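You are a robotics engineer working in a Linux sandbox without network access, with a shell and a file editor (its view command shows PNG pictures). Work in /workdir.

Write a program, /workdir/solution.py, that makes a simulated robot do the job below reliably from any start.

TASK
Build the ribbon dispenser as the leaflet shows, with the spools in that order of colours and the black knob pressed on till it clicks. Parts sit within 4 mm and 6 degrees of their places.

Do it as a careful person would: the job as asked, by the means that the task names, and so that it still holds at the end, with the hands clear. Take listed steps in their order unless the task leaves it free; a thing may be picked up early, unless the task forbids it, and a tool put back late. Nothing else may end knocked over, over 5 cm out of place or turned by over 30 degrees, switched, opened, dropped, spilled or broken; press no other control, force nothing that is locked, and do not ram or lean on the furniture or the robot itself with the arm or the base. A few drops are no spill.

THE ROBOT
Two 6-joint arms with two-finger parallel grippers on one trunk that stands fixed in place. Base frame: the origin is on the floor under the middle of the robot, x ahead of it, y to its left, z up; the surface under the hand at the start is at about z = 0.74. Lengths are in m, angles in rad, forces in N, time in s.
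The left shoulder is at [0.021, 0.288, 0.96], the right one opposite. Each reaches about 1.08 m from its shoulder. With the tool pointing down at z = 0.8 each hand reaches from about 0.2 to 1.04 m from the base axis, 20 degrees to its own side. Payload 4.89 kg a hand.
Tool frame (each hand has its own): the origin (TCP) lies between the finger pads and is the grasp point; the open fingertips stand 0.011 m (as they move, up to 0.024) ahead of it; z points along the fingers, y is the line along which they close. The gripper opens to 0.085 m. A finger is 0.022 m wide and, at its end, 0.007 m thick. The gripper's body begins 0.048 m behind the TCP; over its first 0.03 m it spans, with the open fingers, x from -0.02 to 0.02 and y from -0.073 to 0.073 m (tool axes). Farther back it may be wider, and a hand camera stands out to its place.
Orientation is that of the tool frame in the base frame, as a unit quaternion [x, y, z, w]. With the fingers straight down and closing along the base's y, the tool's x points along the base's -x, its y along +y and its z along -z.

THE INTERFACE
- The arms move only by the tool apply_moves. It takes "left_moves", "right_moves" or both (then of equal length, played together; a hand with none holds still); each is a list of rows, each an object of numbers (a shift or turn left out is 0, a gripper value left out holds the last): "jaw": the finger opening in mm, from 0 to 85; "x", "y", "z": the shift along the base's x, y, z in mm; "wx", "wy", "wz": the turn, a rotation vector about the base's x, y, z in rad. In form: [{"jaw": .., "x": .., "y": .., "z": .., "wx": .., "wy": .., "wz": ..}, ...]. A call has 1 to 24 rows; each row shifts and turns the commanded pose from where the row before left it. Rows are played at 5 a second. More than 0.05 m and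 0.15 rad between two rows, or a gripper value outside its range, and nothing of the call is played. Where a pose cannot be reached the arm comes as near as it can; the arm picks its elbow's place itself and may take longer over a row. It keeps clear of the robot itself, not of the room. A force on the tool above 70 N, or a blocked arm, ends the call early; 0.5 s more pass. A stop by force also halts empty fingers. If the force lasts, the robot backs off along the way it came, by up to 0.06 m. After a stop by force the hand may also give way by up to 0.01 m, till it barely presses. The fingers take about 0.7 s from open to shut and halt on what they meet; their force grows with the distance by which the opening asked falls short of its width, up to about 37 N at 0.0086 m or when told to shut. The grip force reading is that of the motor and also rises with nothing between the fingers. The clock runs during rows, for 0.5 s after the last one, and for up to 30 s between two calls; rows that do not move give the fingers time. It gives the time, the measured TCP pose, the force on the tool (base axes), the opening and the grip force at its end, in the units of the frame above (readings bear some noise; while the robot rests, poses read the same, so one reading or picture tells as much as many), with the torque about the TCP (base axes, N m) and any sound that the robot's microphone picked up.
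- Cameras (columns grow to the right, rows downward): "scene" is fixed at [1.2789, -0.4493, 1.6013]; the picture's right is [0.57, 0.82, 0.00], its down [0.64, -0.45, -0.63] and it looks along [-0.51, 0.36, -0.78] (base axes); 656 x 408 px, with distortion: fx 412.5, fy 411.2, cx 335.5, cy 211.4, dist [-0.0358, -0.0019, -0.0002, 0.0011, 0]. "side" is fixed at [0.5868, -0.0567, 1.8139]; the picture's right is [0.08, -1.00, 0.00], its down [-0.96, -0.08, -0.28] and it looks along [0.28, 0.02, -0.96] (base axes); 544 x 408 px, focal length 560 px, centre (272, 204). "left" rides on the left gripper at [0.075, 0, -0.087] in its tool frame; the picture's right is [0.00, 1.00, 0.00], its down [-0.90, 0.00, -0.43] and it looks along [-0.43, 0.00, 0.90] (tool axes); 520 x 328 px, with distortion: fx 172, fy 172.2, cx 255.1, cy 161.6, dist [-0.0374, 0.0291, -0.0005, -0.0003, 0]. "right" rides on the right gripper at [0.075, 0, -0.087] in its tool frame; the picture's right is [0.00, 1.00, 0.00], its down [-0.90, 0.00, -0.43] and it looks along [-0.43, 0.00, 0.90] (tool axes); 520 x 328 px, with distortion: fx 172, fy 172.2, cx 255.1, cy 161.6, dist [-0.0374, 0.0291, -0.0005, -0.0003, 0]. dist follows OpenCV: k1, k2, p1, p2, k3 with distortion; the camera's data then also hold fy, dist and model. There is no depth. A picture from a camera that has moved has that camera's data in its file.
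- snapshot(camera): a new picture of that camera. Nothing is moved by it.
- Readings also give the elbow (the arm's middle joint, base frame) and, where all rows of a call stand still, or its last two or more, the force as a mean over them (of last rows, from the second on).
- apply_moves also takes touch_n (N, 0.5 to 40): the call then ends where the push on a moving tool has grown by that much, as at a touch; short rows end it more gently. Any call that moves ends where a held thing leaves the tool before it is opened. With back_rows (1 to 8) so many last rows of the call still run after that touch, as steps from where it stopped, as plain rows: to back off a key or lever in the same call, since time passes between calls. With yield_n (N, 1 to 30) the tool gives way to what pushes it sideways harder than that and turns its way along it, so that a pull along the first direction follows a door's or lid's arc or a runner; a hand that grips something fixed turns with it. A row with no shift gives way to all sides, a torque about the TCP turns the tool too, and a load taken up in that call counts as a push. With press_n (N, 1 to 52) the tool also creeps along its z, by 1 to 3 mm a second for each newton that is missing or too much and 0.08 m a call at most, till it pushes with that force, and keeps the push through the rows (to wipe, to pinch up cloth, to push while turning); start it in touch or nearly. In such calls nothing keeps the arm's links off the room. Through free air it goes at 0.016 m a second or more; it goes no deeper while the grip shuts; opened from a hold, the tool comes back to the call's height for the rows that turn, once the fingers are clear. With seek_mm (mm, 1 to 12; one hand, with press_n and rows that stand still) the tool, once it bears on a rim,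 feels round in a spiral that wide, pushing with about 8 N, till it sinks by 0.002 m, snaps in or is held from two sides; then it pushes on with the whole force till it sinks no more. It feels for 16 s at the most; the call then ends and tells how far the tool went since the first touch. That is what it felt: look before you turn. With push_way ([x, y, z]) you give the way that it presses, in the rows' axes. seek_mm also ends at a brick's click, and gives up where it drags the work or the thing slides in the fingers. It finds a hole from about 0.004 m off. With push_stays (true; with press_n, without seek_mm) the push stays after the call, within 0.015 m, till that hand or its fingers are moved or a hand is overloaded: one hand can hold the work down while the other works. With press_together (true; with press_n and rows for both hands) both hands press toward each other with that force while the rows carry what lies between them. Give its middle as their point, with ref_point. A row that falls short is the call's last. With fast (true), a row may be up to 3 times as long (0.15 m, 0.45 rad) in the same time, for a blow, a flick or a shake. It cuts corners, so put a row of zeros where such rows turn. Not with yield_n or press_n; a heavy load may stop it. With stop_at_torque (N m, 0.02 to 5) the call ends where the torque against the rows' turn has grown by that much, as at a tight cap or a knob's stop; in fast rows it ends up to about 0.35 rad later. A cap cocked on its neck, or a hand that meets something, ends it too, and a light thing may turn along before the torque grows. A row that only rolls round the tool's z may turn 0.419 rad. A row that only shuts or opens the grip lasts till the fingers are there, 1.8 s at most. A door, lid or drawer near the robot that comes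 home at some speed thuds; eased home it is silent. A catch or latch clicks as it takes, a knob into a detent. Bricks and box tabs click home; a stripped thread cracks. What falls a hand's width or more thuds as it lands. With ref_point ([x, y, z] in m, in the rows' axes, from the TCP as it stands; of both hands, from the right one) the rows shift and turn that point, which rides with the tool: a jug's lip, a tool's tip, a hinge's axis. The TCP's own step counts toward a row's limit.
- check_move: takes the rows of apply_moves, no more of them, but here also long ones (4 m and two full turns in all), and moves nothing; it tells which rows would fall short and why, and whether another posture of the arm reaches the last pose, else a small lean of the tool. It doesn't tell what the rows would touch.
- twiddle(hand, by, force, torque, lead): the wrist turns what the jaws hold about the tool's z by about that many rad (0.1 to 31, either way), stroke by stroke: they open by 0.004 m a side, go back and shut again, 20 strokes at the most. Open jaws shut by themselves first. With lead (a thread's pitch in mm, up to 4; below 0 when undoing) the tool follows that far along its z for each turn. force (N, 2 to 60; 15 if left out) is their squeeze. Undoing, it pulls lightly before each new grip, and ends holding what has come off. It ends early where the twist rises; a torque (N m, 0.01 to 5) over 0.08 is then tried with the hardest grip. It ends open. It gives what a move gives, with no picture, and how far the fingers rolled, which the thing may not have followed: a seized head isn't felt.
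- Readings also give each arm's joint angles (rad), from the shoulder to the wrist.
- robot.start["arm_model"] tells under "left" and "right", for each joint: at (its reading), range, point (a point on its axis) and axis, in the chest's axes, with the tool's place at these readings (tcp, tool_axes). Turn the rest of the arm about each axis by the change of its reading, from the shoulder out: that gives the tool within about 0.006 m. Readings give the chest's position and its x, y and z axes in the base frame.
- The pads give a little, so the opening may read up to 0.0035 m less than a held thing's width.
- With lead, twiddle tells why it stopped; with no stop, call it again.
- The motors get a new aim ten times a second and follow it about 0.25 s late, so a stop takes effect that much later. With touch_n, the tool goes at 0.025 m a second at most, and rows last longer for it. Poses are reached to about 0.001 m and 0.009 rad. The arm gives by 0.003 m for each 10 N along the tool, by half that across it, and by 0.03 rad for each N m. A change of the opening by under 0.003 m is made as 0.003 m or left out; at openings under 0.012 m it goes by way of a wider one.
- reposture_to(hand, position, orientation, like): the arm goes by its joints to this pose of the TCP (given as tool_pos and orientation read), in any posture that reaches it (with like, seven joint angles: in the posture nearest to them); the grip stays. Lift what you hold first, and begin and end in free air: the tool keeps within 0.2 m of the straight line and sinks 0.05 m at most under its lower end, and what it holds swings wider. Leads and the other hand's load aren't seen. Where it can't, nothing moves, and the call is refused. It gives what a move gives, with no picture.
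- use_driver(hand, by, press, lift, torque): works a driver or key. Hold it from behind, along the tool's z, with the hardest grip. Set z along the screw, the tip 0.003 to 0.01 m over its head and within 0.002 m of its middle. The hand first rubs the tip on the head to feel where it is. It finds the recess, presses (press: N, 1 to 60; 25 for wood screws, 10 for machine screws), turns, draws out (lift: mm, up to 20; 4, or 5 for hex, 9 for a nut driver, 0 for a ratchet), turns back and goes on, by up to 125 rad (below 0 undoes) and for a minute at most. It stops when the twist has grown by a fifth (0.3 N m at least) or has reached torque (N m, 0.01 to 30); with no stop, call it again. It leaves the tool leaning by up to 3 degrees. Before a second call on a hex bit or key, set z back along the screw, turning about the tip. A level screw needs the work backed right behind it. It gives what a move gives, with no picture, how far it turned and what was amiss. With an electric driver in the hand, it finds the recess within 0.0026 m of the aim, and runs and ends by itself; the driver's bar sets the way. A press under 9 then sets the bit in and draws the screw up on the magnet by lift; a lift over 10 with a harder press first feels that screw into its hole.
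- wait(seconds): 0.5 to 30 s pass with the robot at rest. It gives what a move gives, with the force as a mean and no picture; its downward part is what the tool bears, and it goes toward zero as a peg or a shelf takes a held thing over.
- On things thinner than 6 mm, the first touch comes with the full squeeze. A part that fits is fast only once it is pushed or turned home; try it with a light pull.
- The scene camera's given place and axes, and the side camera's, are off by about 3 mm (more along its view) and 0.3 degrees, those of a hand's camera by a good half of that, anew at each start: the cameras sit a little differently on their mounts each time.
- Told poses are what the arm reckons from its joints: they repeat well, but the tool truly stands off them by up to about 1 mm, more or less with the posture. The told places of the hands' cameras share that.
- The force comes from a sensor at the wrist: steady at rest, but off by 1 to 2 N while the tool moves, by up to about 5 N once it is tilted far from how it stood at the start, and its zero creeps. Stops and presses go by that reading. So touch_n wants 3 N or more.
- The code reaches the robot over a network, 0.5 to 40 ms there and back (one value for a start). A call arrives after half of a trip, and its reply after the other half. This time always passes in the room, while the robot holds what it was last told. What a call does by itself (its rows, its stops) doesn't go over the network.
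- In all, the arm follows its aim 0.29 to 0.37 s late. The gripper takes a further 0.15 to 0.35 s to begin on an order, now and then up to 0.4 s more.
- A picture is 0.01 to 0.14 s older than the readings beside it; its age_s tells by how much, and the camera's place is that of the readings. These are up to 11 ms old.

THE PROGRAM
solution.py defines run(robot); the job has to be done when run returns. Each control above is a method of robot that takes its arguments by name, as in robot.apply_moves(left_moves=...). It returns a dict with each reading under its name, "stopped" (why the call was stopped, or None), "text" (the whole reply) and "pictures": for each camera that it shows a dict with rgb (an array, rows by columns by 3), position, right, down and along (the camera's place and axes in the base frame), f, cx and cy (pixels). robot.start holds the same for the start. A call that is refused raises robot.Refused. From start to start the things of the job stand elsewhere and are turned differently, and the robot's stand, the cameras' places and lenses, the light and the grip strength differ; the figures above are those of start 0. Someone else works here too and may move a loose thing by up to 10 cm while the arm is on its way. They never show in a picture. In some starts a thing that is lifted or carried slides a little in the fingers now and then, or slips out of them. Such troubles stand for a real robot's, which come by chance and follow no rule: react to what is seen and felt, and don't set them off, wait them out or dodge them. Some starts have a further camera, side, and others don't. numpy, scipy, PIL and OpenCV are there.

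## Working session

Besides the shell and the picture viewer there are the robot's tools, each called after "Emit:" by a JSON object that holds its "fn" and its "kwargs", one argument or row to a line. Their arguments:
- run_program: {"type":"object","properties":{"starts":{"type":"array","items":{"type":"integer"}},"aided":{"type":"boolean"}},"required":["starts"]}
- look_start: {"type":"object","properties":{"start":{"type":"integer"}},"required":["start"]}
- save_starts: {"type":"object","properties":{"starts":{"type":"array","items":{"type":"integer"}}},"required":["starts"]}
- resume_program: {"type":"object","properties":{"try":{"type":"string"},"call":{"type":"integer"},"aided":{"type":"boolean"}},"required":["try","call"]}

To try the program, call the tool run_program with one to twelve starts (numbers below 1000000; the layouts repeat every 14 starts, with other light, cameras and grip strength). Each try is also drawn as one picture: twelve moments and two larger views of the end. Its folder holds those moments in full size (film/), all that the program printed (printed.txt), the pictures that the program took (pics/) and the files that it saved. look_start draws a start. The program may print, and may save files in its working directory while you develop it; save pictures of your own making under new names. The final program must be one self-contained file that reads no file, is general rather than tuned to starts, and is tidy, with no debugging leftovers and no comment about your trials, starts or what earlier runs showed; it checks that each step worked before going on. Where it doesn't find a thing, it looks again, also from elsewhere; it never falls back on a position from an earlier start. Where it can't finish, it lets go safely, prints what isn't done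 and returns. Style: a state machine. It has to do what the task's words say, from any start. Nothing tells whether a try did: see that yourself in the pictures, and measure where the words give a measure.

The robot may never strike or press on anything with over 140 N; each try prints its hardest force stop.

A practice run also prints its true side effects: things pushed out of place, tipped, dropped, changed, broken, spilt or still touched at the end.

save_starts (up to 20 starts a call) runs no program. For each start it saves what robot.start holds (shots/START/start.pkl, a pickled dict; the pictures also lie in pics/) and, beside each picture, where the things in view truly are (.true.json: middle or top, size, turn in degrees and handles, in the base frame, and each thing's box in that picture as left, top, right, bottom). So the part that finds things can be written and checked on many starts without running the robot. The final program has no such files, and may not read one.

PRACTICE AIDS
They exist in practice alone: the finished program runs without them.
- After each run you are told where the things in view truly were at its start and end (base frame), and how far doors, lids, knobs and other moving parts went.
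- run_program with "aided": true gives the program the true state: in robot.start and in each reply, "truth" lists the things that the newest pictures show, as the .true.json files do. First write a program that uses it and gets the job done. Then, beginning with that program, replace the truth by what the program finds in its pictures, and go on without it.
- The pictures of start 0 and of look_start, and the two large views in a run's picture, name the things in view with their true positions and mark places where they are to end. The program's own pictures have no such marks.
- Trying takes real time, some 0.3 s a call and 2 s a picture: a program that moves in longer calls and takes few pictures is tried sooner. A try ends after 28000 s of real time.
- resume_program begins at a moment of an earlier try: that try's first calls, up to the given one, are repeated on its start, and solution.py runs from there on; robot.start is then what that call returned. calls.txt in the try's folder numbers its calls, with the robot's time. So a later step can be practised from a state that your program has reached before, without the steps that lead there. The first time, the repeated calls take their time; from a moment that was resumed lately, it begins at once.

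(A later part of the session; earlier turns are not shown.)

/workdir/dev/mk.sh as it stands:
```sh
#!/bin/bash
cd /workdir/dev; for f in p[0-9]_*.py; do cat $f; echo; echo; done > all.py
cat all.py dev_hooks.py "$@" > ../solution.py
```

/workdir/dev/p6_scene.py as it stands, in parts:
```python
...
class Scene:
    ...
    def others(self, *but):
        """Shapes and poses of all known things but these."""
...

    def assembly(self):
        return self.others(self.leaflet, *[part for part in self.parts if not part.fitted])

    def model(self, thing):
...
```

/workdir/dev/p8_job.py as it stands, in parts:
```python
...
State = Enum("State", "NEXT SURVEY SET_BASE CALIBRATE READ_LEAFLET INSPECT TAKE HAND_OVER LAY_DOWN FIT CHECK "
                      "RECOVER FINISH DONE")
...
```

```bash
            routes.append(("lay down", cost + 25 * part.times_laid, lambda hand, grasp, manner=manner: self.rest_pose(
                hand, part, grasp.tools[0], grasp.width, manner) is not None))
        return [(name, cost, lru_cache(None)(test)) for name, cost, test in routes]

    def choose(self, part, routes):
        """The cheapest route, hand, grasp and tool pose (in the part's frame) to take the part where it lies."""
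        if part.round:
            up = Z if abs(part.pose[2, 2]) < 0.997 else X
            part.pose = pose(part.pose[:3, 3], frame_zy(part.pose[:3, 2], up))
        options = []
        for hand, grasp in product((self.right, self.left), part.grasps):
            outward, far = hand.outward(part.pose[:3, 3]), np.linalg.norm((part.pose[:3, 3] - hand.pivots[0])[:2])
            for tool in grasp.tools:
                T = part.pose @ tool
                if lean_of(T) < 52 and far < 1100:
                    cost = grasp.cost + 0.7 * lean_of(T) + 3 * (1 + T[:3, 0] @ outward) + far / 40
                    cost += 25 * sum(np.less(gap(T, miss), (12, 0.4)).all() for miss in part.misses)
                    options += [(cost + extra, route, is_open, hand, grasp, tool) for route, extra, is_open in routes]
        obstacles, best = self.scene.others(part), None
        for cost, route, is_open, hand, grasp, tool in sorted(options, key=lambda option: option[0]):
            if best and cost > best[0]:
                break
            T = part.pose @ tool
            floor = min(lowest(T, grasp.width), lowest(T, grasp.opening)) - TABLE
            cost += 10 * (floor < 7)
            if floor < 0.8 or (best and cost > best[0]) or not is_open(hand, grasp):
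                continue
            if hand.reaches(shifted(T, 6 * hand.outward(T[:3, 3])), hover(T)):
                clear = min(room(at, grasp.opening, obstacles) for at in (T, backed(T, 15), backed(T, 32), hover(T)))
                cost += 8 * max(0, 5 - clear)
                if clear > 0.8 and (not best or cost < best[0]):
                    best = cost, route, hand, grasp, tool
        if not best:
            raise Trouble("no way to take the " + part.name)
        note("choose", best[1], best[2].name, "cost %.0f" % best[0])
        return best[1:]
E
cat > p8_job.py <<'E'
# ---------------------------------------------------------------- motions

class Rig:
    """The robot with its newest reading."""

    def __init__(self, robot):
        self.robot, self.reading = robot, robot.start
        self.hands = left, right = Hand(self, "left"), Hand(self, "right")
        left.other, right.other = right, left

    def call(self, control, **arguments):
        try:
            self.reading = getattr(self.robot, control)(**arguments)
        except self.robot.Refused as refusal:
            raise Trouble("refused: %s" % refusal) from refusal

    def view(self, hand):
        picture = self.robot.snapshot(camera=hand.name)["pictures"][hand.name]
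        return View(picture, hand.mount, [(gripper_shape(round(h.width), h is not hand), h.tool) for h in self.hands])

    def heard_click(self):
        return any(sound in self.reading["text"] for sound in ("snap", "click"))


class Worker:
    """The movements that the job is made of. Each raises Trouble where it does not come off."""

    def __init__(self, robot):
        self.rig = Rig(robot)
        self.left, self.right = self.hands = self.rig.hands
        self.scene = Scene(self.hands)
        self.plan, self.base = Planner(self.scene), self.scene.base

    # ------------------------------------------------------------ getting about and looking

    def travel(self, hand, goal, jaw=None, height=135):
        """Up, across above everything on the table, and down."""
        way = []
        if np.greater(gap(hand.aim, goal), (25, 0.3)).any():
            way = self.plan.way_out(hand, hand.aim, height) + self.plan.way_out(hand, goal, height)[::-1]
        hand.go(*way, goal, step=30 if hand.held else 45, jaw=jaw)

    def park(self, hand):
        goal = pose((640, 380 * hand.side, TABLE + 200), DOWN)
        if gap(hand.aim, goal)[0] > 5:
            self.travel(hand, goal)

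    def look_from(self, hand, tools):
        self.park(hand.other)
        views = []
        for tool in tools:
            self.travel(hand, tool, jaw=85, height=105)
            views.append(self.rig.view(hand))
        return views

    def look_around(self, target, wanted):
        """Views of the target from several sides, by the hand that is better placed for it."""
        nearer = self.left if target[1] > self.base.pose[1, 3] + 20 else self.right
        hand, tools = max(((hand, self.plan.look_poses(hand, target, wanted)) for hand in (nearer, nearer.other)),
                          key=lambda option: len(option[1]))
        return self.look_from(hand, tools)

    def both_views(self, hand):
        return self.scene.align(self.rig.view(hand), self.rig.view(hand.other))

    # ------------------------------------------------------------ taking hold and letting go

    def stays(self, part, views, reaches):
        """Measures the part on the way to it, and tells whether it lies as planned for."""
        slack = (6, 6, 3, .003, .003, .1) if part is self.base else (4, 4, 0.3, .03, .03, .1)
        shape, others = self.scene.model(part)
        fit = Fit(shape, part.pose, views, slack, reaches, others)
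        note(part.name, fit, views[-1], part.pose)
        if fit.share < 0.4:
            raise Trouble("the %s is not where it was" % part.name)
        moved, part.pose = gap(fit.pose, part.pose), fit.pose
        return np.less(moved, (6, 0.12)).all()

    def pick(self, part, routes):
        """Looks from above and from close by, and closes a hand on the part."""
        for _ in range(3):
            route, hand, grasp, tool = self.plan.choose(part, routes)
            self.park(hand.other)
            self.travel(hand, hover(part.pose @ tool), jaw=85)
            views = [self.rig.view(hand)]
            if self.stays(part, views, (5, 3, 2, 1.5)):
                hand.go(backed(part.pose @ tool, 32), jaw=grasp.opening)
                if self.stays(part, views + [self.rig.view(hand)], (3, 2, 1.5)):
                    self.close_on(hand, part, grasp, tool, 7)
                    return route, hand, grasp, tool
        raise Trouble("the pictures of the %s disagree" % part.name)

    def close_on(self, hand, part, grasp, tool, short=0):
        """Advances along the fingers and shuts them; they may stop that much short, on what the part lies on."""
        goal = part.pose @ tool
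        part.misses.append(goal)
        hand.go(backed(goal, 30))
        hand.settle(backed(goal, 30), within=1.0)
        if hand.go(shifted(hand.aim, 30 * goal[:3, 2]), step=5, touch=6):
            if gap(hand.tool, goal)[0] > short:
                raise Trouble("the fingers met something on their way round the " + part.name)
            hand.go(backed(hand.aim, 0.5 + tip_ahead(grasp.width) - tip_ahead(grasp.opening)))
        off = inv(goal) @ hand.tool
        hand.jaw(0)
        note("closed %s %.1f" % (part.name, hand.width), hand.force, off[:3, 3], "lean %.0f" % lean_of(goal))
        if not grasp.width - 4 < hand.width < grasp.width + 2:
            hand.jaw(max(grasp.opening, min(hand.width + 8, 85)))
            raise Trouble("the fingers did not close on the " + part.name)
        part.misses.pop()
        hand.held, hand.grip = part, inv(tool @ pose(off[:3, 3] * [1, 0, 1], turn(turn_of(off) * Y)))

    def withdraw(self, hand):
        """Lifts the held part clear, or draws it back along the spindle's line."""
        part = hand.held
        part.pose = hand.tool @ hand.grip
        if self.scene.threaded(part):
            along, shift = self.base.pose[:3, 0], self.scene.off_seat(part)[0]
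            hand.go(shifted(hand.aim, self.plan.way_in(part) - shift[0] * along), step=5)
        else:
            hand.go(shifted(hand.aim, 18 * Z), step=8)

    def release(self, hand, wider=12):
        hand.held.pose, hand.held = hand.tool @ hand.grip, None
        hand.jaw(min(hand.width + wider, 85))
        hand.go(backed(hand.aim, 45), step=20)

    def pass_on(self, giver, grasp, tool, meeting):
        part, taker = giver.held, giver.other
        self.travel(giver, meeting @ inv(giver.grip))
        self.travel(taker, backed(meeting @ tool, 60), jaw=grasp.opening)
        self.scene.track_held(giver, [self.rig.view(taker), self.rig.view(giver)])
        part.pose = giver.tool @ giver.grip
        self.close_on(taker, part, grasp, tool)
        self.release(giver)

    def put_down(self, hand):
        part = hand.held
        rests = (self.plan.rest_pose(hand, part, inv(hand.grip), hand.width, manner) for manner in ("face", "side", "anyhow"))
        rest = next((T for T in rests if T is not None), None)
        if rest is not None:
            self.travel(hand, shifted(rest @ inv(hand.grip), 25 * Z))
        hand.go(shifted(hand.aim, (TABLE - 8 - part.shape.lowest(hand.aim @ hand.grip)) * Z), step=3, touch=4)
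        hand.go(shifted(hand.aim, (-1.2 if hand.force[2] < 8 else 0) * Z))
        self.release(hand)

    def let_go(self):
        """Frees both hands: loose parts are laid down, all else is just released."""
        for hand in sorted(self.hands, key=lambda hand: hand.held is not None and not hand.held.fitted):
            if hand.held and hand.width < 5:
                part, hand.held = hand.held, None
                part.pose = hand.tool @ hand.grip
                self.scene.place(part, None)
            if hand.held is None:
                if hand.tool[2, 3] < TABLE + 120:
                    hand.go(backed(hand.aim, 40), step=15)
            elif hand.held is self.base or hand.held.fitted:
                self.release(hand)
            else:
                self.withdraw(hand)
                self.put_down(hand)
            self.park(hand)

    # ------------------------------------------------------------ fitting

    def line_up(self, hand, point, azimuth, bias=np.zeros(3)):
        """Brings the held part before its seat, and the other hand to where it sees this point of the base."""
        seat, way = self.plan.seat(hand), self.plan.way_in(hand.held)
        self.travel(hand, shifted(seat, way + bias), height=150)
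        busy = [shifted(seat, share * way) for share in (0, 0.5, 1)] + [backed(seat, 45)]
        self.travel(hand.other, self.plan.watch_pose(hand.other, point, azimuth, busy), jaw=85)

    def aim_at(self, hand, offset, lead, axes, within=0.3):
        """Measures base and held part, and sets the part off its seat by the offset, its leading point most exactly."""
        self.scene.track_held(hand, self.both_views(hand))
        seat = self.plan.seat(hand)
        hand.go(shifted(seat, offset))
        hand.settle(shifted(seat, offset), carry(hand.grip, lead), axes, within)
        return seat

    def push_home(self, hand, seat, way, forces):
        """Advances to the seat, feeling for the opening if it meets a rim, and tells whether it got there."""
        def short():
            return (seat[:3, 3] - hand.tool[:3, 3]) @ way
        for force in forces:
            before = short()
            hand.go(shifted(hand.aim, (before + 2 + 0.35 * force) * way), step=3 if before < 40 else 5, touch=force)
            note("push", force, "%.1f" % short(), hand.tool[:3, 3] - seat[:3, 3], hand.force)
            if short() > 3 and before - short() < 1.5:
                hand.play([{}] * 3, press_n=force, push_way=list(way), seek_mm=3)
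                note("seek", "%.1f" % short(), hand.tool[:3, 3] - seat[:3, 3], hand.force)
            if short() < 3:
                return True
        return False

    def lower_in(self, hand):
        """Lowers a cheek, a spool or the bar into its seat; the outer spools first keep off the cheeks."""
        part, way, middle = hand.held, self.plan.way_in(hand.held), np.zeros(3)
        over_rim = {"cheek": 18, "spool": 15, "bar": 20}[part.kind] * Z
        bias = -1.8 * (part.kind == "spool") * np.trunc(part.seat[0, 3] / (1.9 * PITCH)) * self.base.pose[:3, 0]
        self.line_up(hand, part.seat[:3, 3] + 20 * Z, 70 if part.kind == "cheek" else 45, bias)
        self.aim_at(hand, way + bias, middle, (1, 1, 1), 0.7)
        if hand.go(shifted(hand.aim, over_rim - way), step=5, touch=6):
            return False
        seat = self.aim_at(hand, over_rim, middle, (1, 1, 0.25))
        note("over", (hand.tool @ hand.grip - seat @ hand.grip)[:3, 3], turn_of(hand.tool @ inv(seat)) * 1e3)
        if not self.push_home(hand, seat, -Z, (8, 10, 12)):
            return False
        self.release(hand, 10)
        return True

    def thread_spindle(self, hand):
        """Pushes the spindle in from the right, while the left hand's fingers back the end of the base."""
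        self.line_up(hand, AXLE + 80 * X, 30)
        for _ in range(2):
            seat = self.aim_at(hand, 172 * self.base.pose[:3, 0], -90 * Z, (1, 0, 1))
        stop = self.base.pose @ pinch((-PLATE[0] - 12.2, AXLE[1], 9 - PLATE[2]), -Z, Y, 50)
        self.travel(hand.other, backed(shifted(stop, -5 * self.base.pose[:3, 0]), 40), jaw=50)
        hand.other.go(shifted(stop, -5 * self.base.pose[:3, 0]), step=5, touch=6)
        hand.other.go(shifted(hand.other.aim, 5 * self.base.pose[:3, 0]), step=2)
        home = self.push_home(hand, seat, -self.base.pose[:3, 0], (6, 8, 10, 12))
        if home:
            self.release(hand)
        hand.other.go(shifted(hand.other.aim, 50 * Z - 8 * self.base.pose[:3, 0]), step=15)
        return home

    def press_knob(self, hand):
        """Presses the knob on from the left till it clicks, while the right hand holds the spindle's head."""
        backer, spindle = hand.other, self.scene.spindle
        self.park(backer)
        self.line_up(hand, AXLE - 70 * X, 30)
        for _ in range(2):
            seat = self.aim_at(hand, -18 * self.base.pose[:3, 0], -10 * Z, (1, 0, 1))
        along, grasp = self.base.pose[:3, 0], spindle.grasps[0]
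        spindle.pose = pose((self.base.pose @ spindle.seat)[:3, 3], frame_zy(along, Z))
        tool = shifted(min(grasp.tools, key=lambda T: lean_of(spindle.pose @ T)), 2 * Z)
        self.travel(backer, backed(spindle.pose @ tool, 45), jaw=grasp.opening)
        self.close_on(backer, spindle, grasp, tool)
        for step in range(7):
            short = (seat[:3, 3] - hand.tool[:3, 3]) @ along
            hand.go(shifted(hand.aim, (short + 7 + 2 * step) * along), step=2 if step == 0 else 1, touch=6)
            note("press", hand.tool[:3, 3] - seat[:3, 3], hand.force, backer.force, extra(self.rig.reading))
            self.scene.clicked = self.rig.heard_click()
            if self.scene.clicked or -hand.force @ along > 42:
                break
        hand.go(shifted(hand.aim, 0.3 * min(hand.force @ along, 0) * along), step=2)
        self.scene.clicked |= self.rig.heard_click()
        if self.scene.clicked:
            hand.held.fitted = True
            self.release(hand)
        self.release(backer)
        return self.scene.clicked


# ---------------------------------------------------------------- the state machine

State = Enum("State", "NEXT SURVEY SET_BASE CALIBRATE READ_LEAFLET INSPECT TAKE HAND_OVER LAY_DOWN FIT CHECK "
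                      "RECOVER FINISH DONE")

# Where the hands look over the table from: x, y, z, azimuth and lean.
SURVEY_POSES = {"left": ((750, 340, 960, 0, 2), (880, 260, 940, 0, 10), (760, 100, 960, 0, 5)),
                "right": ((750, -420, 960, 0, 2), (900, -420, 940, 0, 12), (860, -130, 930, 0, 25), (750, -170, 960, 0, 2))}


class Job(Worker):
    """Each state is a method that returns the next state. Trouble leads to RECOVER, and from there to a new SURVEY."""

    def __init__(self, robot):
        super().__init__(robot)
        self.part = self.base     # what is being worked on
        self.hand = None          # the hand that holds it, and
        self.taken = None         # the grasp and tool pose with which it was taken
        self.calibrated = False
        self.visits = Counter()
        self.trouble = None

    def run(self):
        state = State.SURVEY
        while state is not State.DONE:
            self.visits[self.part, state] += 1
            if self.visits[self.part, state] > (40 if state is State.NEXT else 9):
                state = State.FINISH
            note("==", state.name, self.part.name)
            try:
                state = getattr(self, state.name.lower())()
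            except Trouble as trouble:
                note("TROUBLE", trouble)
                self.trouble, state = trouble, State.RECOVER

    def next(self):
        scene = self.scene
        if self.base.pose is None:
            return State.SURVEY
        if not self.plan.base_is_set() and not any(spool.fitted for spool in scene.spools):
            return State.SET_BASE
        if not self.calibrated:
            return State.CALIBRATE
        if scene.spools[0].colour is None:
            return State.READ_LEAFLET
        to_do = [part for part in scene.parts if not part.fitted]
        if not to_do:
            return State.FINISH
        self.part = to_do[0]
        return State.SURVEY if self.part.pose is None and self.part.last_place is None else State.INSPECT

    def survey(self):
        """Looks over the whole table, each time from other places, and finds what is lost."""
        scene, views, again = self.scene, [], self.visits[self.part, State.SURVEY] - 1
        shift, swing = (((0, 0, 0), 0), ((10, 60, -20), -35), ((10, -60, -20), 35), ((-50, 0, 0), 0))[again % 4]
        for hand in self.hands:
            tools = [pose(np.add(spot[:3], shift), leaned(spot[3] + swing, spot[4])) for spot in SURVEY_POSES[hand.name]]
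            views += self.look_from(hand, [T for T in tools if hand.reaches(T) and room(T, 85, scene.others()) > 18])
        parts = scene.parts if scene.spools[0].colour is not None else []
        scene.confirm([self.base] + parts, views)
        scene.find([self.base, scene.leaflet] + parts, views, thorough=self.trouble is not None)
        for thing in (self.base, scene.leaflet):
            if thing.pose is None:
                raise Trouble("the %s is not to be seen" % thing.name)
        scene.chart(views)
        return State.NEXT

    def set_base(self):
        path = self.plan.base_path()
        hand = self.pick(self.base, self.plan.base_routes(path))[1]
        tools = [T @ inv(hand.grip) for T in path]
        hand.go(*[shifted(T, (hand.aim[2, 3] - T[2, 3]) * Z) for T in tools], step=12)
        self.release(hand)
        return State.NEXT

    def calibrate(self):
        """Finds how each hand's camera sits on its mount, from five views of the base."""
        for hand in self.hands:
            wanted = zip(hand.side * np.array([77, 32, -18, -58, -98]), (0, 28, 0, 25, 0))
            views = self.look_from(hand, self.plan.look_poses(hand, self.base.pose[:3, 3], wanted))
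            if len(views) < 4:
                raise Trouble("the %s hand cannot look round the base" % hand.name)
            fit = Fit(self.base.shape, self.base.pose, views, (6, 6, 3, .002, .002, .05), (6, 4, 3, 2, 1.5, 1.5),
                      self.scene.others(self.base), free_mount=True)
            note("calibrate", fit, views[0], self.base.pose, hand.mount[:3, 3], turn_of(hand.mount) * 1e3)
            if fit.weakest < 0.55:
                hand.mount[:] = np.eye(4)
                raise Trouble("the base is not where it was left")
            self.base.pose = fit.pose
        self.calibrated = True
        return State.NEXT

    def read_leaflet(self):
        leaflet = self.scene.leaflet
        views = self.look_around(carry(leaflet.pose, on_leaflet(152, 75)), ((-15, 35), (15, 35)))
        if not self.scene.confirm([leaflet], views) or leaflet.pose is None:
            raise Trouble("the leaflet is not where it was")
        self.scene.read_order(views)
        return State.NEXT

    def inspect(self):
        """Looks closely at the part, or at where it was last, and at what lies about there."""
        scene, part = self.scene, self.part
        target = part.pose[:3, 3] if part.pose is not None else part.last_place * [1, 1, 0] + (TABLE + 20) * Z
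        views = self.look_around(target, ((-55, 12), (0, 30), (55, 12)))
        if part is scene.knob:
            scene.place(part, None)
        scene.confirm([self.base] + scene.parts, views)
        near = [thing for thing in scene.things
                if thing.last_place is not None and np.linalg.norm(thing.last_place - target) < 200]
        scene.find(near, views, thorough=self.trouble is not None or part.times_laid > 0)
        if part.pose is None or self.base.pose is None:
            raise Trouble("the %s is not where it was" % part.name)
        return State.TAKE if part is [p for p in scene.parts + [None] if not (p and p.fitted)][0] else State.NEXT

    def take(self):
        route, self.hand, *self.taken = self.pick(self.part, self.plan.routes(self.part))
        self.withdraw(self.hand)
        return {"fit": State.FIT, "hand over": State.HAND_OVER, "lay down": State.LAY_DOWN}[route]

    def hand_over(self):
        (grasp, tool), giver = self.taken, self.hand
        handover = self.plan.handover(giver, tool, grasp.width, self.plan.fitting_grasps(giver.other, self.part))
        if handover is None:
            raise Trouble("no way to pass the %s on" % self.part.name)
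        self.pass_on(giver, *handover)
        self.hand = giver.other
        return State.FIT

    def lay_down(self):
        self.part.times_laid += 1
        self.put_down(self.hand)
        return State.INSPECT

    def fit(self):
        method = {"spindle": self.thread_spindle, "knob": self.press_knob}.get(self.part.kind, self.lower_in)
        if method(self.hand):
            self.part.fitted = True
            return State.CHECK
        if self.visits[self.part, State.FIT] % 2 == 0:
            raise Trouble("the %s does not go into its place" % self.part.name)
        self.withdraw(self.hand)
        return State.FIT

    def check(self):
        """Sees, with the part let go, that it and all before it sit in their seats."""
        self.scene.confirm([part for part in self.scene.parts if part.fitted], self.both_views(self.hand))
        return State.NEXT

    def recover(self):
        self.let_go()
        return State.SURVEY

    def finish(self):
        for _ in range(3):
            try:
                self.let_go()
                break
            except Trouble as trouble:
                self.trouble = trouble
        to_do = [part.name for part in self.scene.parts if not part.fitted]
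        print("Not done: %s (%s)." % (", ".join(to_do), self.trouble) if to_do else "The ribbon dispenser is built.")
        return State.DONE


def run(robot):
    Job(robot).run()
E
python3 - <<'E'
s=open('p0_geom.py').read()
s=s.replace("from enum import Enum","from collections import Counter\nfrom enum import Enum")
open('p0_geom.py','w').write(s)
s=open('p6_scene.py').read()
s=s.replace('''        self.misses = []          # tool poses with which it could not be taken
''','''        self.misses = []          # tool poses with which it could not be taken
        self.times_laid = 0       # how often it was laid down for a better grasp
''')
a=s.index('    def confirm'); b=s.index('            middle = carry')
s=s[:a]+'''    def captive(self, part):
        """Whether the spindle, or the knob on it, locks the part in its seat."""
        return part.fitted and part is not self.bar and (self.clicked or (self.spindle.fitted and part is not self.spindle))

    def confirm(self, things, views):
        """Measures anew, and returns, those of the things that two views show; one that is gone counts as lost."""
        examined = []
        for thing in things:
            shape, others = self.model(thing)
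            if thing.pose is None or self.captive(thing):
                continue
'''+s[b:]
s=s.replace('''                self.place(thing, seen.pose if seen.sound and not strange else None)
''','''                self.place(thing, seen.pose if seen.sound and not strange else None)
                examined.append(thing)
        return examined
''')
s=s.replace("if thing.kind == kind and thing.pose is None]","if thing.kind == kind and thing.pose is None and not thing.fitted]")
s=s.replace('''        if T is not None and thing.seat is not None:
''','''        if T is not None and thing.seat is not None and self.base.pose is not None:
''')
open('p6_scene.py','w').write(s)
s=open('p4_hand.py').read()
s=s.replace('''        stopped = self.rig.reading["stopped"]
        stopped = stopped or ("out of reach" if "out of reach" in self.rig.reading["text"] else None)
''','''        stopped = self.rig.reading["stopped"]
        if "out of reach" in self.rig.reading["text"]:
            stopped = "out of reach"
        if self.held and self.width < 5:
            stopped = "the %s has slipped out" % self.held.name
''')
open('p4_hand.py','w').write(s)
s=open('dev_hooks.py').read()
s=s.replace("out.append('share %.2f n %d at %s'%(x.share,x.count,x.pose[:3,3]))","out.append('s%.2f w%.2f%s n%d at %s'%(x.share,x.weakest,' t%.1f'%x.tint if hasattr(x,'tint') else '',x.count,x.pose[:3,3]))")
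s=s.replace("out=['%.0f'%RIG[0].reading['t']] if RIG else []","out=['%.0f/%.0f'%(RIG[0].reading['t'],time.process_time())] if RIG else []").replace('import pickle\n','import pickle,time,traceback\n',1)
s=s.replace("    NOTES.append(' '.join(out))","    NOTES.append(' '.join(out))\n    if a[0]=='TROUBLE': print(NOTES[-1][:110])")
open('dev_hooks.py','w').write(s)
E
cat > e7.py <<'E'
def run(robot):
    try: Job(robot).run()
    except Exception: print(traceback.format_exc()[-700:])
    finally: dump()
E
./mk.sh e7.py; cat > /tmp/a.py <<'E'
exec(open('/workdir/dev/sim_plan.py').read().split('def job_for')[0])
exec(open('/workdir/dev/lv.py').read().split("from mont")[1].split('\n',1)[1])
for k in (3,2):
  r=Fake(); r.start=pickle.load(open('/workdir/shots/%d/start.pkl'%k,'rb'))
  job=Job(r); V=load('005_start%d'%k); sc=job.scene
  sc.find([sc.base,sc.leaflet],V,False); sc.chart(V); path=job.plan.base_path(); job.plan.choose(sc.base,job.plan.base_routes(path))
  print(len(job.plan.look_poses(job.right,carry(sc.leaflet.pose,on_leaflet(152,75)),((-15,35),(15,35)))))
  sc.confirm([sc.leaflet],V); sc.read_order(V); sc.find(sc.parts,V,False); sc.confirm(sc.parts,V)
  sc.base.pose=path[-1]
  for h in job.hands:
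    print([h.reaches(pose(s[:3],leaned(*s[3:]))) for s in SURVEY_POSES[h.name]], len(job.plan.look_poses(h,sc.base.pose[:3,3],zip(h.side*np.array([77,32,-18,-58,-98]),(0,28,0,25,0)))))
  for p in sc.parts:
    if p.pose is not None: job.plan.choose(p,job.plan.routes(p))
    p.fitted=True
  print('\n'.join(n[:100] for n in NOTES)); NOTES.clear()
  cv2.imwrite('/workdir/v/free%d.png'%k,cv2.resize(np.clip(sc.free*4,0,255).astype(np.uint8),None,fx=2,fy=2)); break
E
./py /tmp/a.py
```

```text
2
[True, True, True] 5
[True, True, True, True] 5
0/6   found base s0.77 w0.69 t1.0 n4103 at [836.7 -80.5 758.8] v-1
0/9   found leaflet s0.76 w0.69 t1.0 n1531 at [979.3 -11.5 741.8] v-1
0/10 base path (790, -90) (765, -100) 10 49 5
0/10 choose slide right cost 22
0/10 confirm leaflet s0.82 w0.73 t1.0 n879 at [979.4 -11.7 742. ] v-1 d [ 0.1 -0.3  0.3] [ 0.2 -0.1 
0/10 bands [33.7 42.8] [-57.   -2.7] [ 20.8 -82.7] [43.8  9.7] [87.1 -6.7]
0/13   found spool s0.80 w0.61 t0.8 n992 at [822.3  61.4 753.7] v-1
0/13   found spool s0.98 w0.96 t0.9 n708 at [843.8 286.2 756.5] v-1
0/13   found spool s0.95 w0.59 t0.9 n705 at [843.9 202.9 755.8] v-1
0/13   found spool s0.90 w0.74 t0.9 n472 at [760.1 245.  756.4] v-1
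0/13   found spool s0.89 w0.88 t0.9 n437 at [711.  101.5 754.2] v-1
0/13 colours [3 0 1 4 2] [21.3 31.2 30.1 10.2 19.3]
0/30   found cheek s0.92 w0.76 t1.0 n550 at [ 822.4 -288.1  759.3] v-1
0/30   found cheek s0.79 w0.64 t1.0 n353 at [ 832.8 -347.8  759.4] v-1
0/47   found knob s0.88 w0.85 t1.0 n403 at [ 984.4 -452.1  748. ] v-1
0/47 confirm left cheek s0.92 w0.75 t1.0 n549 at [ 822.4 -288.1  759.3] v-1 d [-0. -0. -0.] [-0.  0.
0/47 confirm right cheek s0.82 w0.78 t1.0 n250 at [ 833.2 -347.7  760.1] v-1 d [0.4 0.1 0.6] [ 0.2 -
0/47 confirm spool 1 s0.88 w0.72 t1.0 n236 at [760.3 244.6 753.2] v-1 d [ 0.2 -0.4 -3.2] [-1.   2.4 
0/47 confirm spool 2 s0.82 w0.68 t0.9 n800 at [822.2  61.3 753.6] v-1 d [-0.1 -0.  -0.1] [-0.1  1.  
0/47 confirm spool 3 s0.98 w0.97 t1.0 n457 at [844.1 286.5 754.8] v-1 d [ 0.4  0.3 -1.6] [-0.1  0.2 
0/47 confirm spool 4 s0.89 w0.88 t0.9 n437 at [711.  101.5 754.2] v-1 d [-0.  0. -0.] [0. 0. 0.]
0/48 confirm spool 5 s0.98 w0.95 t1.0 n454 at [843.8 202.6 755. ] v-1 d [-0.1 -0.3 -0.8] [-1.3  1.5 
0/48 choose fit right cost 20
0/49 choose fit right cost 21
0/49 choose hand over left cost 61
0/49 choose hand over left cost 68
0/50 choose hand over left cost 63
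0/50 choose hand over left cost 59
0/50 choose hand over left cost 64
0/51 choose lay down right cost 123
```

```bash
cd /workdir/dev; python3 - <<'E'
s=open('p8_job.py').read()
s=s.replace('''        to_do = [part for part in scene.parts if not part.fitted]
        if not to_do:
            return State.FINISH
        self.part = to_do[0]
''','''        if not scene.to_do():
            return State.FINISH
        self.part = scene.to_do()[0]
''')
s=s.replace("return State.TAKE if part is [p for p in scene.parts + [None] if not (p and p.fitted)][0] else State.NEXT","return State.TAKE if scene.to_do()[:1] == [part] else State.NEXT")
s=s.replace('''        to_do = [part.name for part in self.scene.parts if not part.fitted]
        print("Not done: %s (%s)." % (", ".join(to_do), self.trouble) if to_do else "The ribbon dispenser is built.")''','''        to_do = ", ".join(part.name for part in self.scene.to_do())
        print("Not fitted: %s (%s)." % (to_do, self.trouble) if to_do else "The ribbon dispenser is built.")''')
open('p8_job.py','w').write(s)
s=open('p6_scene.py').read()
s=s.replace('''    def assembly(self):
        return self.others(self.leaflet, *[part for part in self.parts if not part.fitted])
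''','''    def to_do(self):
        return [part for part in self.parts if not part.fitted]

    def assembly(self):
        return self.others(self.leaflet, *self.to_do())
''')
open('p6_scene.py','w').write(s)
E
./mk.sh e7.py
```

```text
(no output)
```

Emit:
{"fn": "run_program", "kwargs": {
  "starts": [0,1,3,6,11,12],
  "aided": true
}}

```text
start 0: the program ran to its end; ended at 1028 s after 438 calls; force stops 0; side effects: none; picture: runs/009_start0/film.png
truly, at the start (base frame, m): dispenser base middle [0.86, -0.036, 0.755], turned -37.0 degrees; purple satin spool middle [0.796, 0.323, 0.757], turned -57.0 degrees; teal satin spool middle [0.852, 0.141, 0.757], turned -79.0 degrees; yellow satin spool middle [0.888, 0.361, 0.757], turned 167.0 degrees; pink satin spool middle [0.76, 0.208, 0.755], turned 63.0 degrees; red satin spool middle [0.909, 0.23, 0.757], turned -5.0 degrees; beech cheek middle [0.915, -0.232, 0.777], turned -90.0 degrees; beech cheek middle [0.915, -0.292, 0.777], turned -90.0 degrees; spindle middle [0.834, -0.312, 0.76], turned 0.0 degrees; brass guide bar middle [0.78, -0.312, 0.76], turned 180.0 degrees; end knob middle [0.965, -0.426, 0.756], turned 131.0 degrees; frame board middle [0.865, -0.317, 0.749], turned -90.0 degrees
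truly, at the end (base frame, m): dispenser base middle [0.765, -0.032, 0.755], turned -90.0 degrees; purple satin spool middle [0.781, 0.02, 0.786], turned 1.0 degrees; teal satin spool middle [0.783, -0.005, 0.786], turned 0.0 degrees; yellow satin spool middle [0.888, 0.361, 0.757], turned 167.0 degrees; pink satin spool middle [0.76, 0.208, 0.755], turned 63.0 degrees; red satin spool middle [0.909, 0.23, 0.757], turned -5.0 degrees; beech cheek middle [0.765, 0.038, 0.777], turned -89.0 degrees; beech cheek middle [0.766, -0.102, 0.777], turned -90.0 degrees; spindle middle [0.834, -0.313, 0.76], turned 0.0 degrees; brass guide bar middle [0.78, -0.312, 0.76], turned 180.0 degrees; end knob middle [0.965, -0.427, 0.756], turned 131.0 degrees; frame board middle [0.865, -0.318, 0.749], turned -90.0 degrees; spool board middle [0.852, 0.253, 0.743], turned -90.0 degrees
15/8 TROUBLE the leaflet is not to be seen
384/986 TROUBLE the spool 1 is not where it was
445/1362 TROUBLE the left cheek is not where it was
536/1703 TROUBLE the left cheek is not where it was
581/1703 TROUBLE right hand: stopped in row 4 (right hand): the arm was blocked; the commanded pose is now the
635/2477 TROUBLE the left cheek is not where it was
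721/2816 TROUBLE the left cheek is not where it was
809/3151 TROUBLE the left cheek is not where it was
854/3151 TROUBLE right hand: stopped in row 4 (right hand): the arm was blocked; the commanded pose is now the
907/3448 TROUBLE the left cheek is not where it was
996/3732 TROUBLE the left cheek is not where it was
Not fitted: left cheek, spool 1, spool 2, spool 3, spool 4, spool 5, spindle, knob, guide bar (the left cheek is not where it was).

start 1: the program ran to its end; ended at 790 s after 454 calls; force stops 0; side effects: none; picture: runs/009_start1/film.png
truly, at the start (base frame, m): dispenser base middle [0.85, -0.004, 0.755], turned -123.0 degrees; purple satin spool middle [0.759, 0.358, 0.757], turned -90.0 degrees; teal satin spool middle [0.788, 0.177, 0.755], turned -164.0 degrees; yellow satin spool middle [0.88, 0.397, 0.757], turned -86.0 degrees; pink satin spool middle [0.758, 0.274, 0.757], turned -90.0 degrees; red satin spool middle [0.889, 0.254, 0.756], turned 125.0 degrees; beech cheek middle [0.849, -0.172, 0.777], turned -88.0 degrees; beech cheek middle [0.85, -0.232, 0.777], turned -88.0 degrees; spindle middle [0.77, -0.255, 0.76], turned 2.0 degrees; brass guide bar middle [0.716, -0.256, 0.76], turned -178.0 degrees; end knob middle [0.981, -0.303, 0.75], turned -173.0 degrees; spool board middle [0.801, 0.315, 0.743], turned -90.0 degrees; frame board middle [0.801, -0.259, 0.749], turned -88.0 degrees
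truly, at the end (base frame, m): dispenser base middle [0.766, 0.01, 0.755], turned -90.0 degrees; purple satin spool middle [0.783, 0.062, 0.786], turned 180.0 degrees; teal satin spool middle [0.788, 0.177, 0.755], turned -164.0 degrees; yellow satin spool middle [0.88, 0.397, 0.757], turned -86.0 degrees; pink satin spool middle [0.758, 0.274, 0.757], turned -90.0 degrees; red satin spool middle [0.889, 0.254, 0.756], turned 125.0 degrees; beech cheek middle [0.767, -0.06, 0.777], turned -91.0 degrees; beech cheek middle [0.768, 0.081, 0.777], turned -90.0 degrees; spindle middle [0.77, -0.254, 0.76], turned 2.0 degrees; brass guide bar middle [0.716, -0.256, 0.76], turned -178.0 degrees; end knob middle [0.981, -0.303, 0.75], turned -173.0 degrees; spool board middle [0.801, 0.315, 0.743], turned -90.0 degrees; frame board middle [0.801, -0.258, 0.749], turned -88.0 degrees
293/59 TROUBLE the spool 1 is not where it was
398/90 TROUBLE the spool 1 is not where it was
447/110 TROUBLE the spool 1 is not where it was
465/110 TROUBLE right hand: stopped in row 5 (right hand): the arm was blocked; the commanded pose is now the 
587/398 TROUBLE the spool 1 is not where it was
663/724 TROUBLE the spool 1 is not where it was
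713/745 TROUBLE the spool 1 is not where it was
728/745 TROUBLE right hand: stopped in row 5 (right hand): the arm was blocked; the commanded pose is now the 
Not fitted: spool 1, spool 2, spool 3, spool 4, spool 5, spindle, knob, guide bar (right hand: stopped in row 5 (right hand): the arm was blocked; the commanded pose is now the measured one).

start 3: the program ran to its end; ended at 538 s after 310 calls; force stops 0; side effects: none; picture: runs/009_start3/film.png
truly, at the start (base frame, m): dispenser base middle [0.837, -0.081, 0.755], turned 156.0 degrees; purple satin spool middle [0.76, 0.245, 0.757], turned -90.0 degrees; teal satin spool middle [0.822, 0.061, 0.755], turned 13.0 degrees; yellow satin spool middle [0.844, 0.287, 0.757], turned -90.0 degrees; pink satin spool middle [0.711, 0.101, 0.756], turned 125.0 degrees; red satin spool middle [0.844, 0.203, 0.757], turned -90.0 degrees; beech cheek middle [0.823, -0.288, 0.777], turned -80.0 degrees; beech cheek middle [0.834, -0.347, 0.777], turned -80.0 degrees; spindle middle [0.757, -0.381, 0.76], turned 10.0 degrees; brass guide bar middle [0.704, -0.39, 0.76], turned -170.0 degrees; end knob middle [0.984, -0.451, 0.75], turned -69.0 degrees; frame board middle [0.789, -0.38, 0.749], turned -80.0 degrees; spool board middle [0.802, 0.203, 0.743], turned -90.0 degrees
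truly, at the end (base frame, m): dispenser base middle [0.765, -0.099, 0.755], turned -90.0 degrees; purple satin spool middle [0.782, -0.046, 0.786], turned 0.0 degrees; teal satin spool middle [0.822, 0.061, 0.755], turned 13.0 degrees; yellow satin spool middle [0.844, 0.287, 0.757], turned -90.0 degrees; pink satin spool middle [0.711, 0.101, 0.756], turned 125.0 degrees; red satin spool middle [0.844, 0.203, 0.757], turned -90.0 degrees; beech cheek middle [0.767, -0.029, 0.777], turned -90.0 degrees; beech cheek middle [0.766, -0.169, 0.777], turned -90.0 degrees; spindle middle [0.757, -0.381, 0.76], turned 10.0 degrees; brass guide bar middle [0.704, -0.39, 0.76], turned -170.0 degrees; end knob middle [0.984, -0.451, 0.75], turned -69.0 degrees; frame board middle [0.789, -0.38, 0.749], turned -80.0 degrees; spool board middle [0.802, 0.203, 0.743], turned -90.0 degrees
293/63 TROUBLE the spool 1 is not where it was
Not fitted: spool 1, spool 2, spool 3, spool 4, spool 5, spindle, knob, guide bar (the spool 1 is not where it was).

start 6: the program ran to its end; ended at 777 s after 479 calls; force stops 0; side effects: none; picture: runs/009_start6/film.png
truly, at the start (base frame, m): dispenser base middle [0.887, -0.028, 0.755], turned -30.0 degrees; purple satin spool middle [0.815, 0.358, 0.757], turned -118.0 degrees; teal satin spool middle [0.896, 0.151, 0.754], turned -92.0 degrees; yellow satin spool middle [0.899, 0.379, 0.757], turned -87.0 degrees; pink satin spool middle [0.8, 0.145, 0.754], turned 27.0 degrees; red satin spool middle [0.952, 0.299, 0.755], turned 167.0 degrees; beech cheek middle [0.913, -0.189, 0.777], turned -87.0 degrees; beech cheek middle [0.916, -0.249, 0.777], turned -87.0 degrees; spindle middle [0.836,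 -0.273, 0.76], turned 3.0 degrees; brass guide bar middle [0.782, -0.275, 0.76], turned -177.0 degrees; end knob middle [0.72, -0.26, 0.75], turned 65.0 degrees; frame board middle [0.867, -0.276, 0.749], turned -87.0 degrees
truly, at the end (base frame, m): dispenser base middle [0.765, -0.021, 0.755], turned -90.0 degrees; purple satin spool middle [0.781, 0.032, 0.786], turned 0.0 degrees; teal satin spool middle [0.783, 0.006, 0.786], turned 0.0 degrees; yellow satin spool middle [0.783, -0.02, 0.786], turned -180.0 degrees; pink satin spool middle [0.8, 0.145, 0.754], turned 27.0 degrees; red satin spool middle [0.952, 0.299, 0.755], turned 167.0 degrees; beech cheek middle [0.766, 0.05, 0.777], turned -89.0 degrees; beech cheek middle [0.767, -0.09, 0.777], turned -89.0 degrees; spindle middle [0.836, -0.273, 0.76], turned 3.0 degrees; brass guide bar middle [0.782, -0.275, 0.76], turned -177.0 degrees; end knob middle [0.72, -0.26, 0.75], turned 65.0 degrees; spool board middle [0.86, 0.293, 0.743], turned -87.0 degrees; frame board middle [0.867, -0.276, 0.749], turned -87.0 degrees
418/82 TROUBLE the spool 1 is not where it was
457/100 TROUBLE the spool 1 is not where it was
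502/119 TROUBLE the spool 1 is not where it was
520/119 TROUBLE right hand: stopped in row 5 (right hand): the arm was blocked; the commanded pose is now the 
562/141 TROUBLE the spool 1 is not where it was
610/160 TROUBLE the spool 1 is not where it was
654/178 TROUBLE the spool 1 is not where it was
675/178 TROUBLE right hand: stopped in row 5 (right hand): the arm was blocked; the commanded pose is now the 
716/198 TROUBLE the spool 1 is not where it was
766/219 TROUBLE the spool 1 is not where it was
Not fitted: spool 1, spool 4, spool 5, spindle, knob, guide bar (the spool 1 is not where it was).

start 11: the program ran to its end; ended at 1257 s after 587 calls; force stops 0; side effects: none; picture: runs/009_start11/film.png
truly, at the start (base frame, m): dispenser base middle [0.859, -0.024, 0.755], turned 40.0 degrees; purple satin spool middle [0.831, 0.299, 0.757], turned -92.0 degrees; teal satin spool middle [0.911, 0.171, 0.757], turned -92.0 degrees; yellow satin spool middle [0.917, 0.338, 0.757], turned -92.0 degrees; pink satin spool middle [0.829, 0.215, 0.757], turned -92.0 degrees; red satin spool middle [0.945, 0.258, 0.757], turned 37.0 degrees; beech cheek middle [0.907, -0.232, 0.777], turned -90.0 degrees; beech cheek middle [0.907, -0.292, 0.777], turned -90.0 degrees; spindle middle [0.826, -0.312, 0.76], turned 0.0 degrees; brass guide bar middle [0.772, -0.312, 0.76], turned -180.0 degrees; end knob middle [0.709, -0.275, 0.75], turned -95.0 degrees; frame board middle [0.857, -0.317, 0.749], turned -90.0 degrees
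truly, at the end (base frame, m): dispenser base middle [0.766, -0.028, 0.755], turned -90.0 degrees; purple satin spool middle [0.784, 0.024, 0.785], turned 0.0 degrees; teal satin spool middle [0.783, -0.002, 0.786], turned 1.0 degrees; yellow satin spool middle [0.782, -0.027, 0.786], turned 0.0 degrees; pink satin spool middle [0.829, 0.215, 0.757], turned -92.0 degrees; red satin spool middle [0.945, 0.257, 0.757], turned 37.0 degrees; beech cheek middle [0.767, 0.042, 0.777], turned -90.0 degrees; beech cheek middle [0.767, -0.098, 0.777], turned -90.0 degrees; spindle middle [0.826, -0.312, 0.76], turned 0.0 degrees; brass guide bar middle [0.772, -0.312, 0.76], turned -180.0 degrees; end knob middle [0.709, -0.275, 0.75], turned -95.0 degrees; frame board middle [0.857, -0.317, 0.749], turned -90.0 degrees; spool board middle [0.872, 0.256, 0.743], turned -92.0 degrees
288/72 TROUBLE the spool 1 is not where it was
391/97 TROUBLE the fingers met something on their way round the spool 2
561/117 TROUBLE the spool 1 is not where it was
609/138 TROUBLE the spool 1 is not where it was
629/138 TROUBLE right hand: stopped in row 4 (right hand): the arm was blocked; the commanded pose is now the 
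682/492 TROUBLE the left cheek is not where it was
773/900 TROUBLE the left cheek is not where it was
816/900 TROUBLE right hand: stopped in row 4 (right hand): the arm was blocked; the commanded pose is now the 
869/1236 TROUBLE the left cheek is not where it was
953/1567 TROUBLE the left cheek is not where it was
1041/2008 TROUBLE the left cheek is not where it was
1084/2008 TROUBLE right hand: stopped in row 4 (right hand): the arm was blocked; the commanded pose is now th
1139/2372 TROUBLE the left cheek is not where it was
1224/2715 TROUBLE the left cheek is not where it was
Not fitted: left cheek, spool 1, spool 2, spool 3, spool 4, spool 5, spindle, knob, guide bar (the left cheek is not where it was).

start 12: the program ran to its end; ended at 919 s after 374 calls; force stops 0; side effects: none; picture: runs/009_start12/film.png
truly, at the start (base frame, m): dispenser base middle [0.837, -0.008, 0.755], turned -75.0 degrees; purple satin spool middle [0.752, 0.353, 0.757], turned -92.0 degrees; teal satin spool middle [0.785, 0.18, 0.756], turned 50.0 degrees; yellow satin spool middle [0.854, 0.409, 0.757], turned -85.0 degrees; pink satin spool middle [0.749, 0.269, 0.757], turned -92.0 degrees; red satin spool middle [0.887, 0.307, 0.755], turned -169.0 degrees; beech cheek middle [0.857, -0.182, 0.777], turned -90.0 degrees; beech cheek middle [0.857, -0.242, 0.777], turned -90.0 degrees; spindle middle [0.776, -0.262, 0.76], turned 0.0 degrees; brass guide bar middle [0.722, -0.262, 0.76], turned -180.0 degrees; end knob middle [0.833, -0.326, 0.756], turned 68.0 degrees; frame board middle [0.807, -0.267, 0.749], turned -90.0 degrees; spool board middle [0.792, 0.31, 0.743], turned -92.0 degrees
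truly, at the end (base frame, m): dispenser base middle [0.766, -0.002, 0.755], turned -89.0 degrees; purple satin spool middle [0.781, 0.052, 0.786], turned 1.0 degrees; teal satin spool middle [0.785, 0.18, 0.756], turned 50.0 degrees; yellow satin spool middle [0.854, 0.409, 0.757], turned -85.0 degrees; pink satin spool middle [0.749, 0.269, 0.757], turned -92.0 degrees; red satin spool middle [0.887, 0.307, 0.755], turned -169.0 degrees; beech cheek middle [0.766, 0.069, 0.777], turned -89.0 degrees; beech cheek middle [0.768, -0.072, 0.777], turned -89.0 degrees; spindle middle [0.776, -0.263, 0.76], turned 0.0 degrees; brass guide bar middle [0.722, -0.262, 0.76], turned 180.0 degrees; end knob middle [0.833, -0.326, 0.756], turned 68.0 degrees; spool board middle [0.792, 0.31, 0.743], turned -92.0 degrees; frame board middle [0.807, -0.268, 0.749], turned -90.0 degrees
302/57 TROUBLE the spool 1 is not where it was
358/531 TROUBLE the left cheek is not where it was
473/1075 TROUBLE the left cheek is not where it was
485/1076 TROUBLE right hand: stopped in row 5 (right hand): the arm was blocked; the commanded pose is now the
538/1382 TROUBLE the left cheek is not where it was
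623/1924 TROUBLE the left cheek is not where it was
708/2518 TROUBLE the left cheek is not where it was
750/2518 TROUBLE right hand: stopped in row 5 (right hand): the arm was blocked; the commanded pose is now the
802/2795 TROUBLE the left cheek is not where it was
886/3080 TROUBLE the left cheek is not where it was
Not fitted: left cheek, spool 2, spool 3, spool 4, spool 5, spindle, knob, guide bar (the left cheek is not where it was).
```

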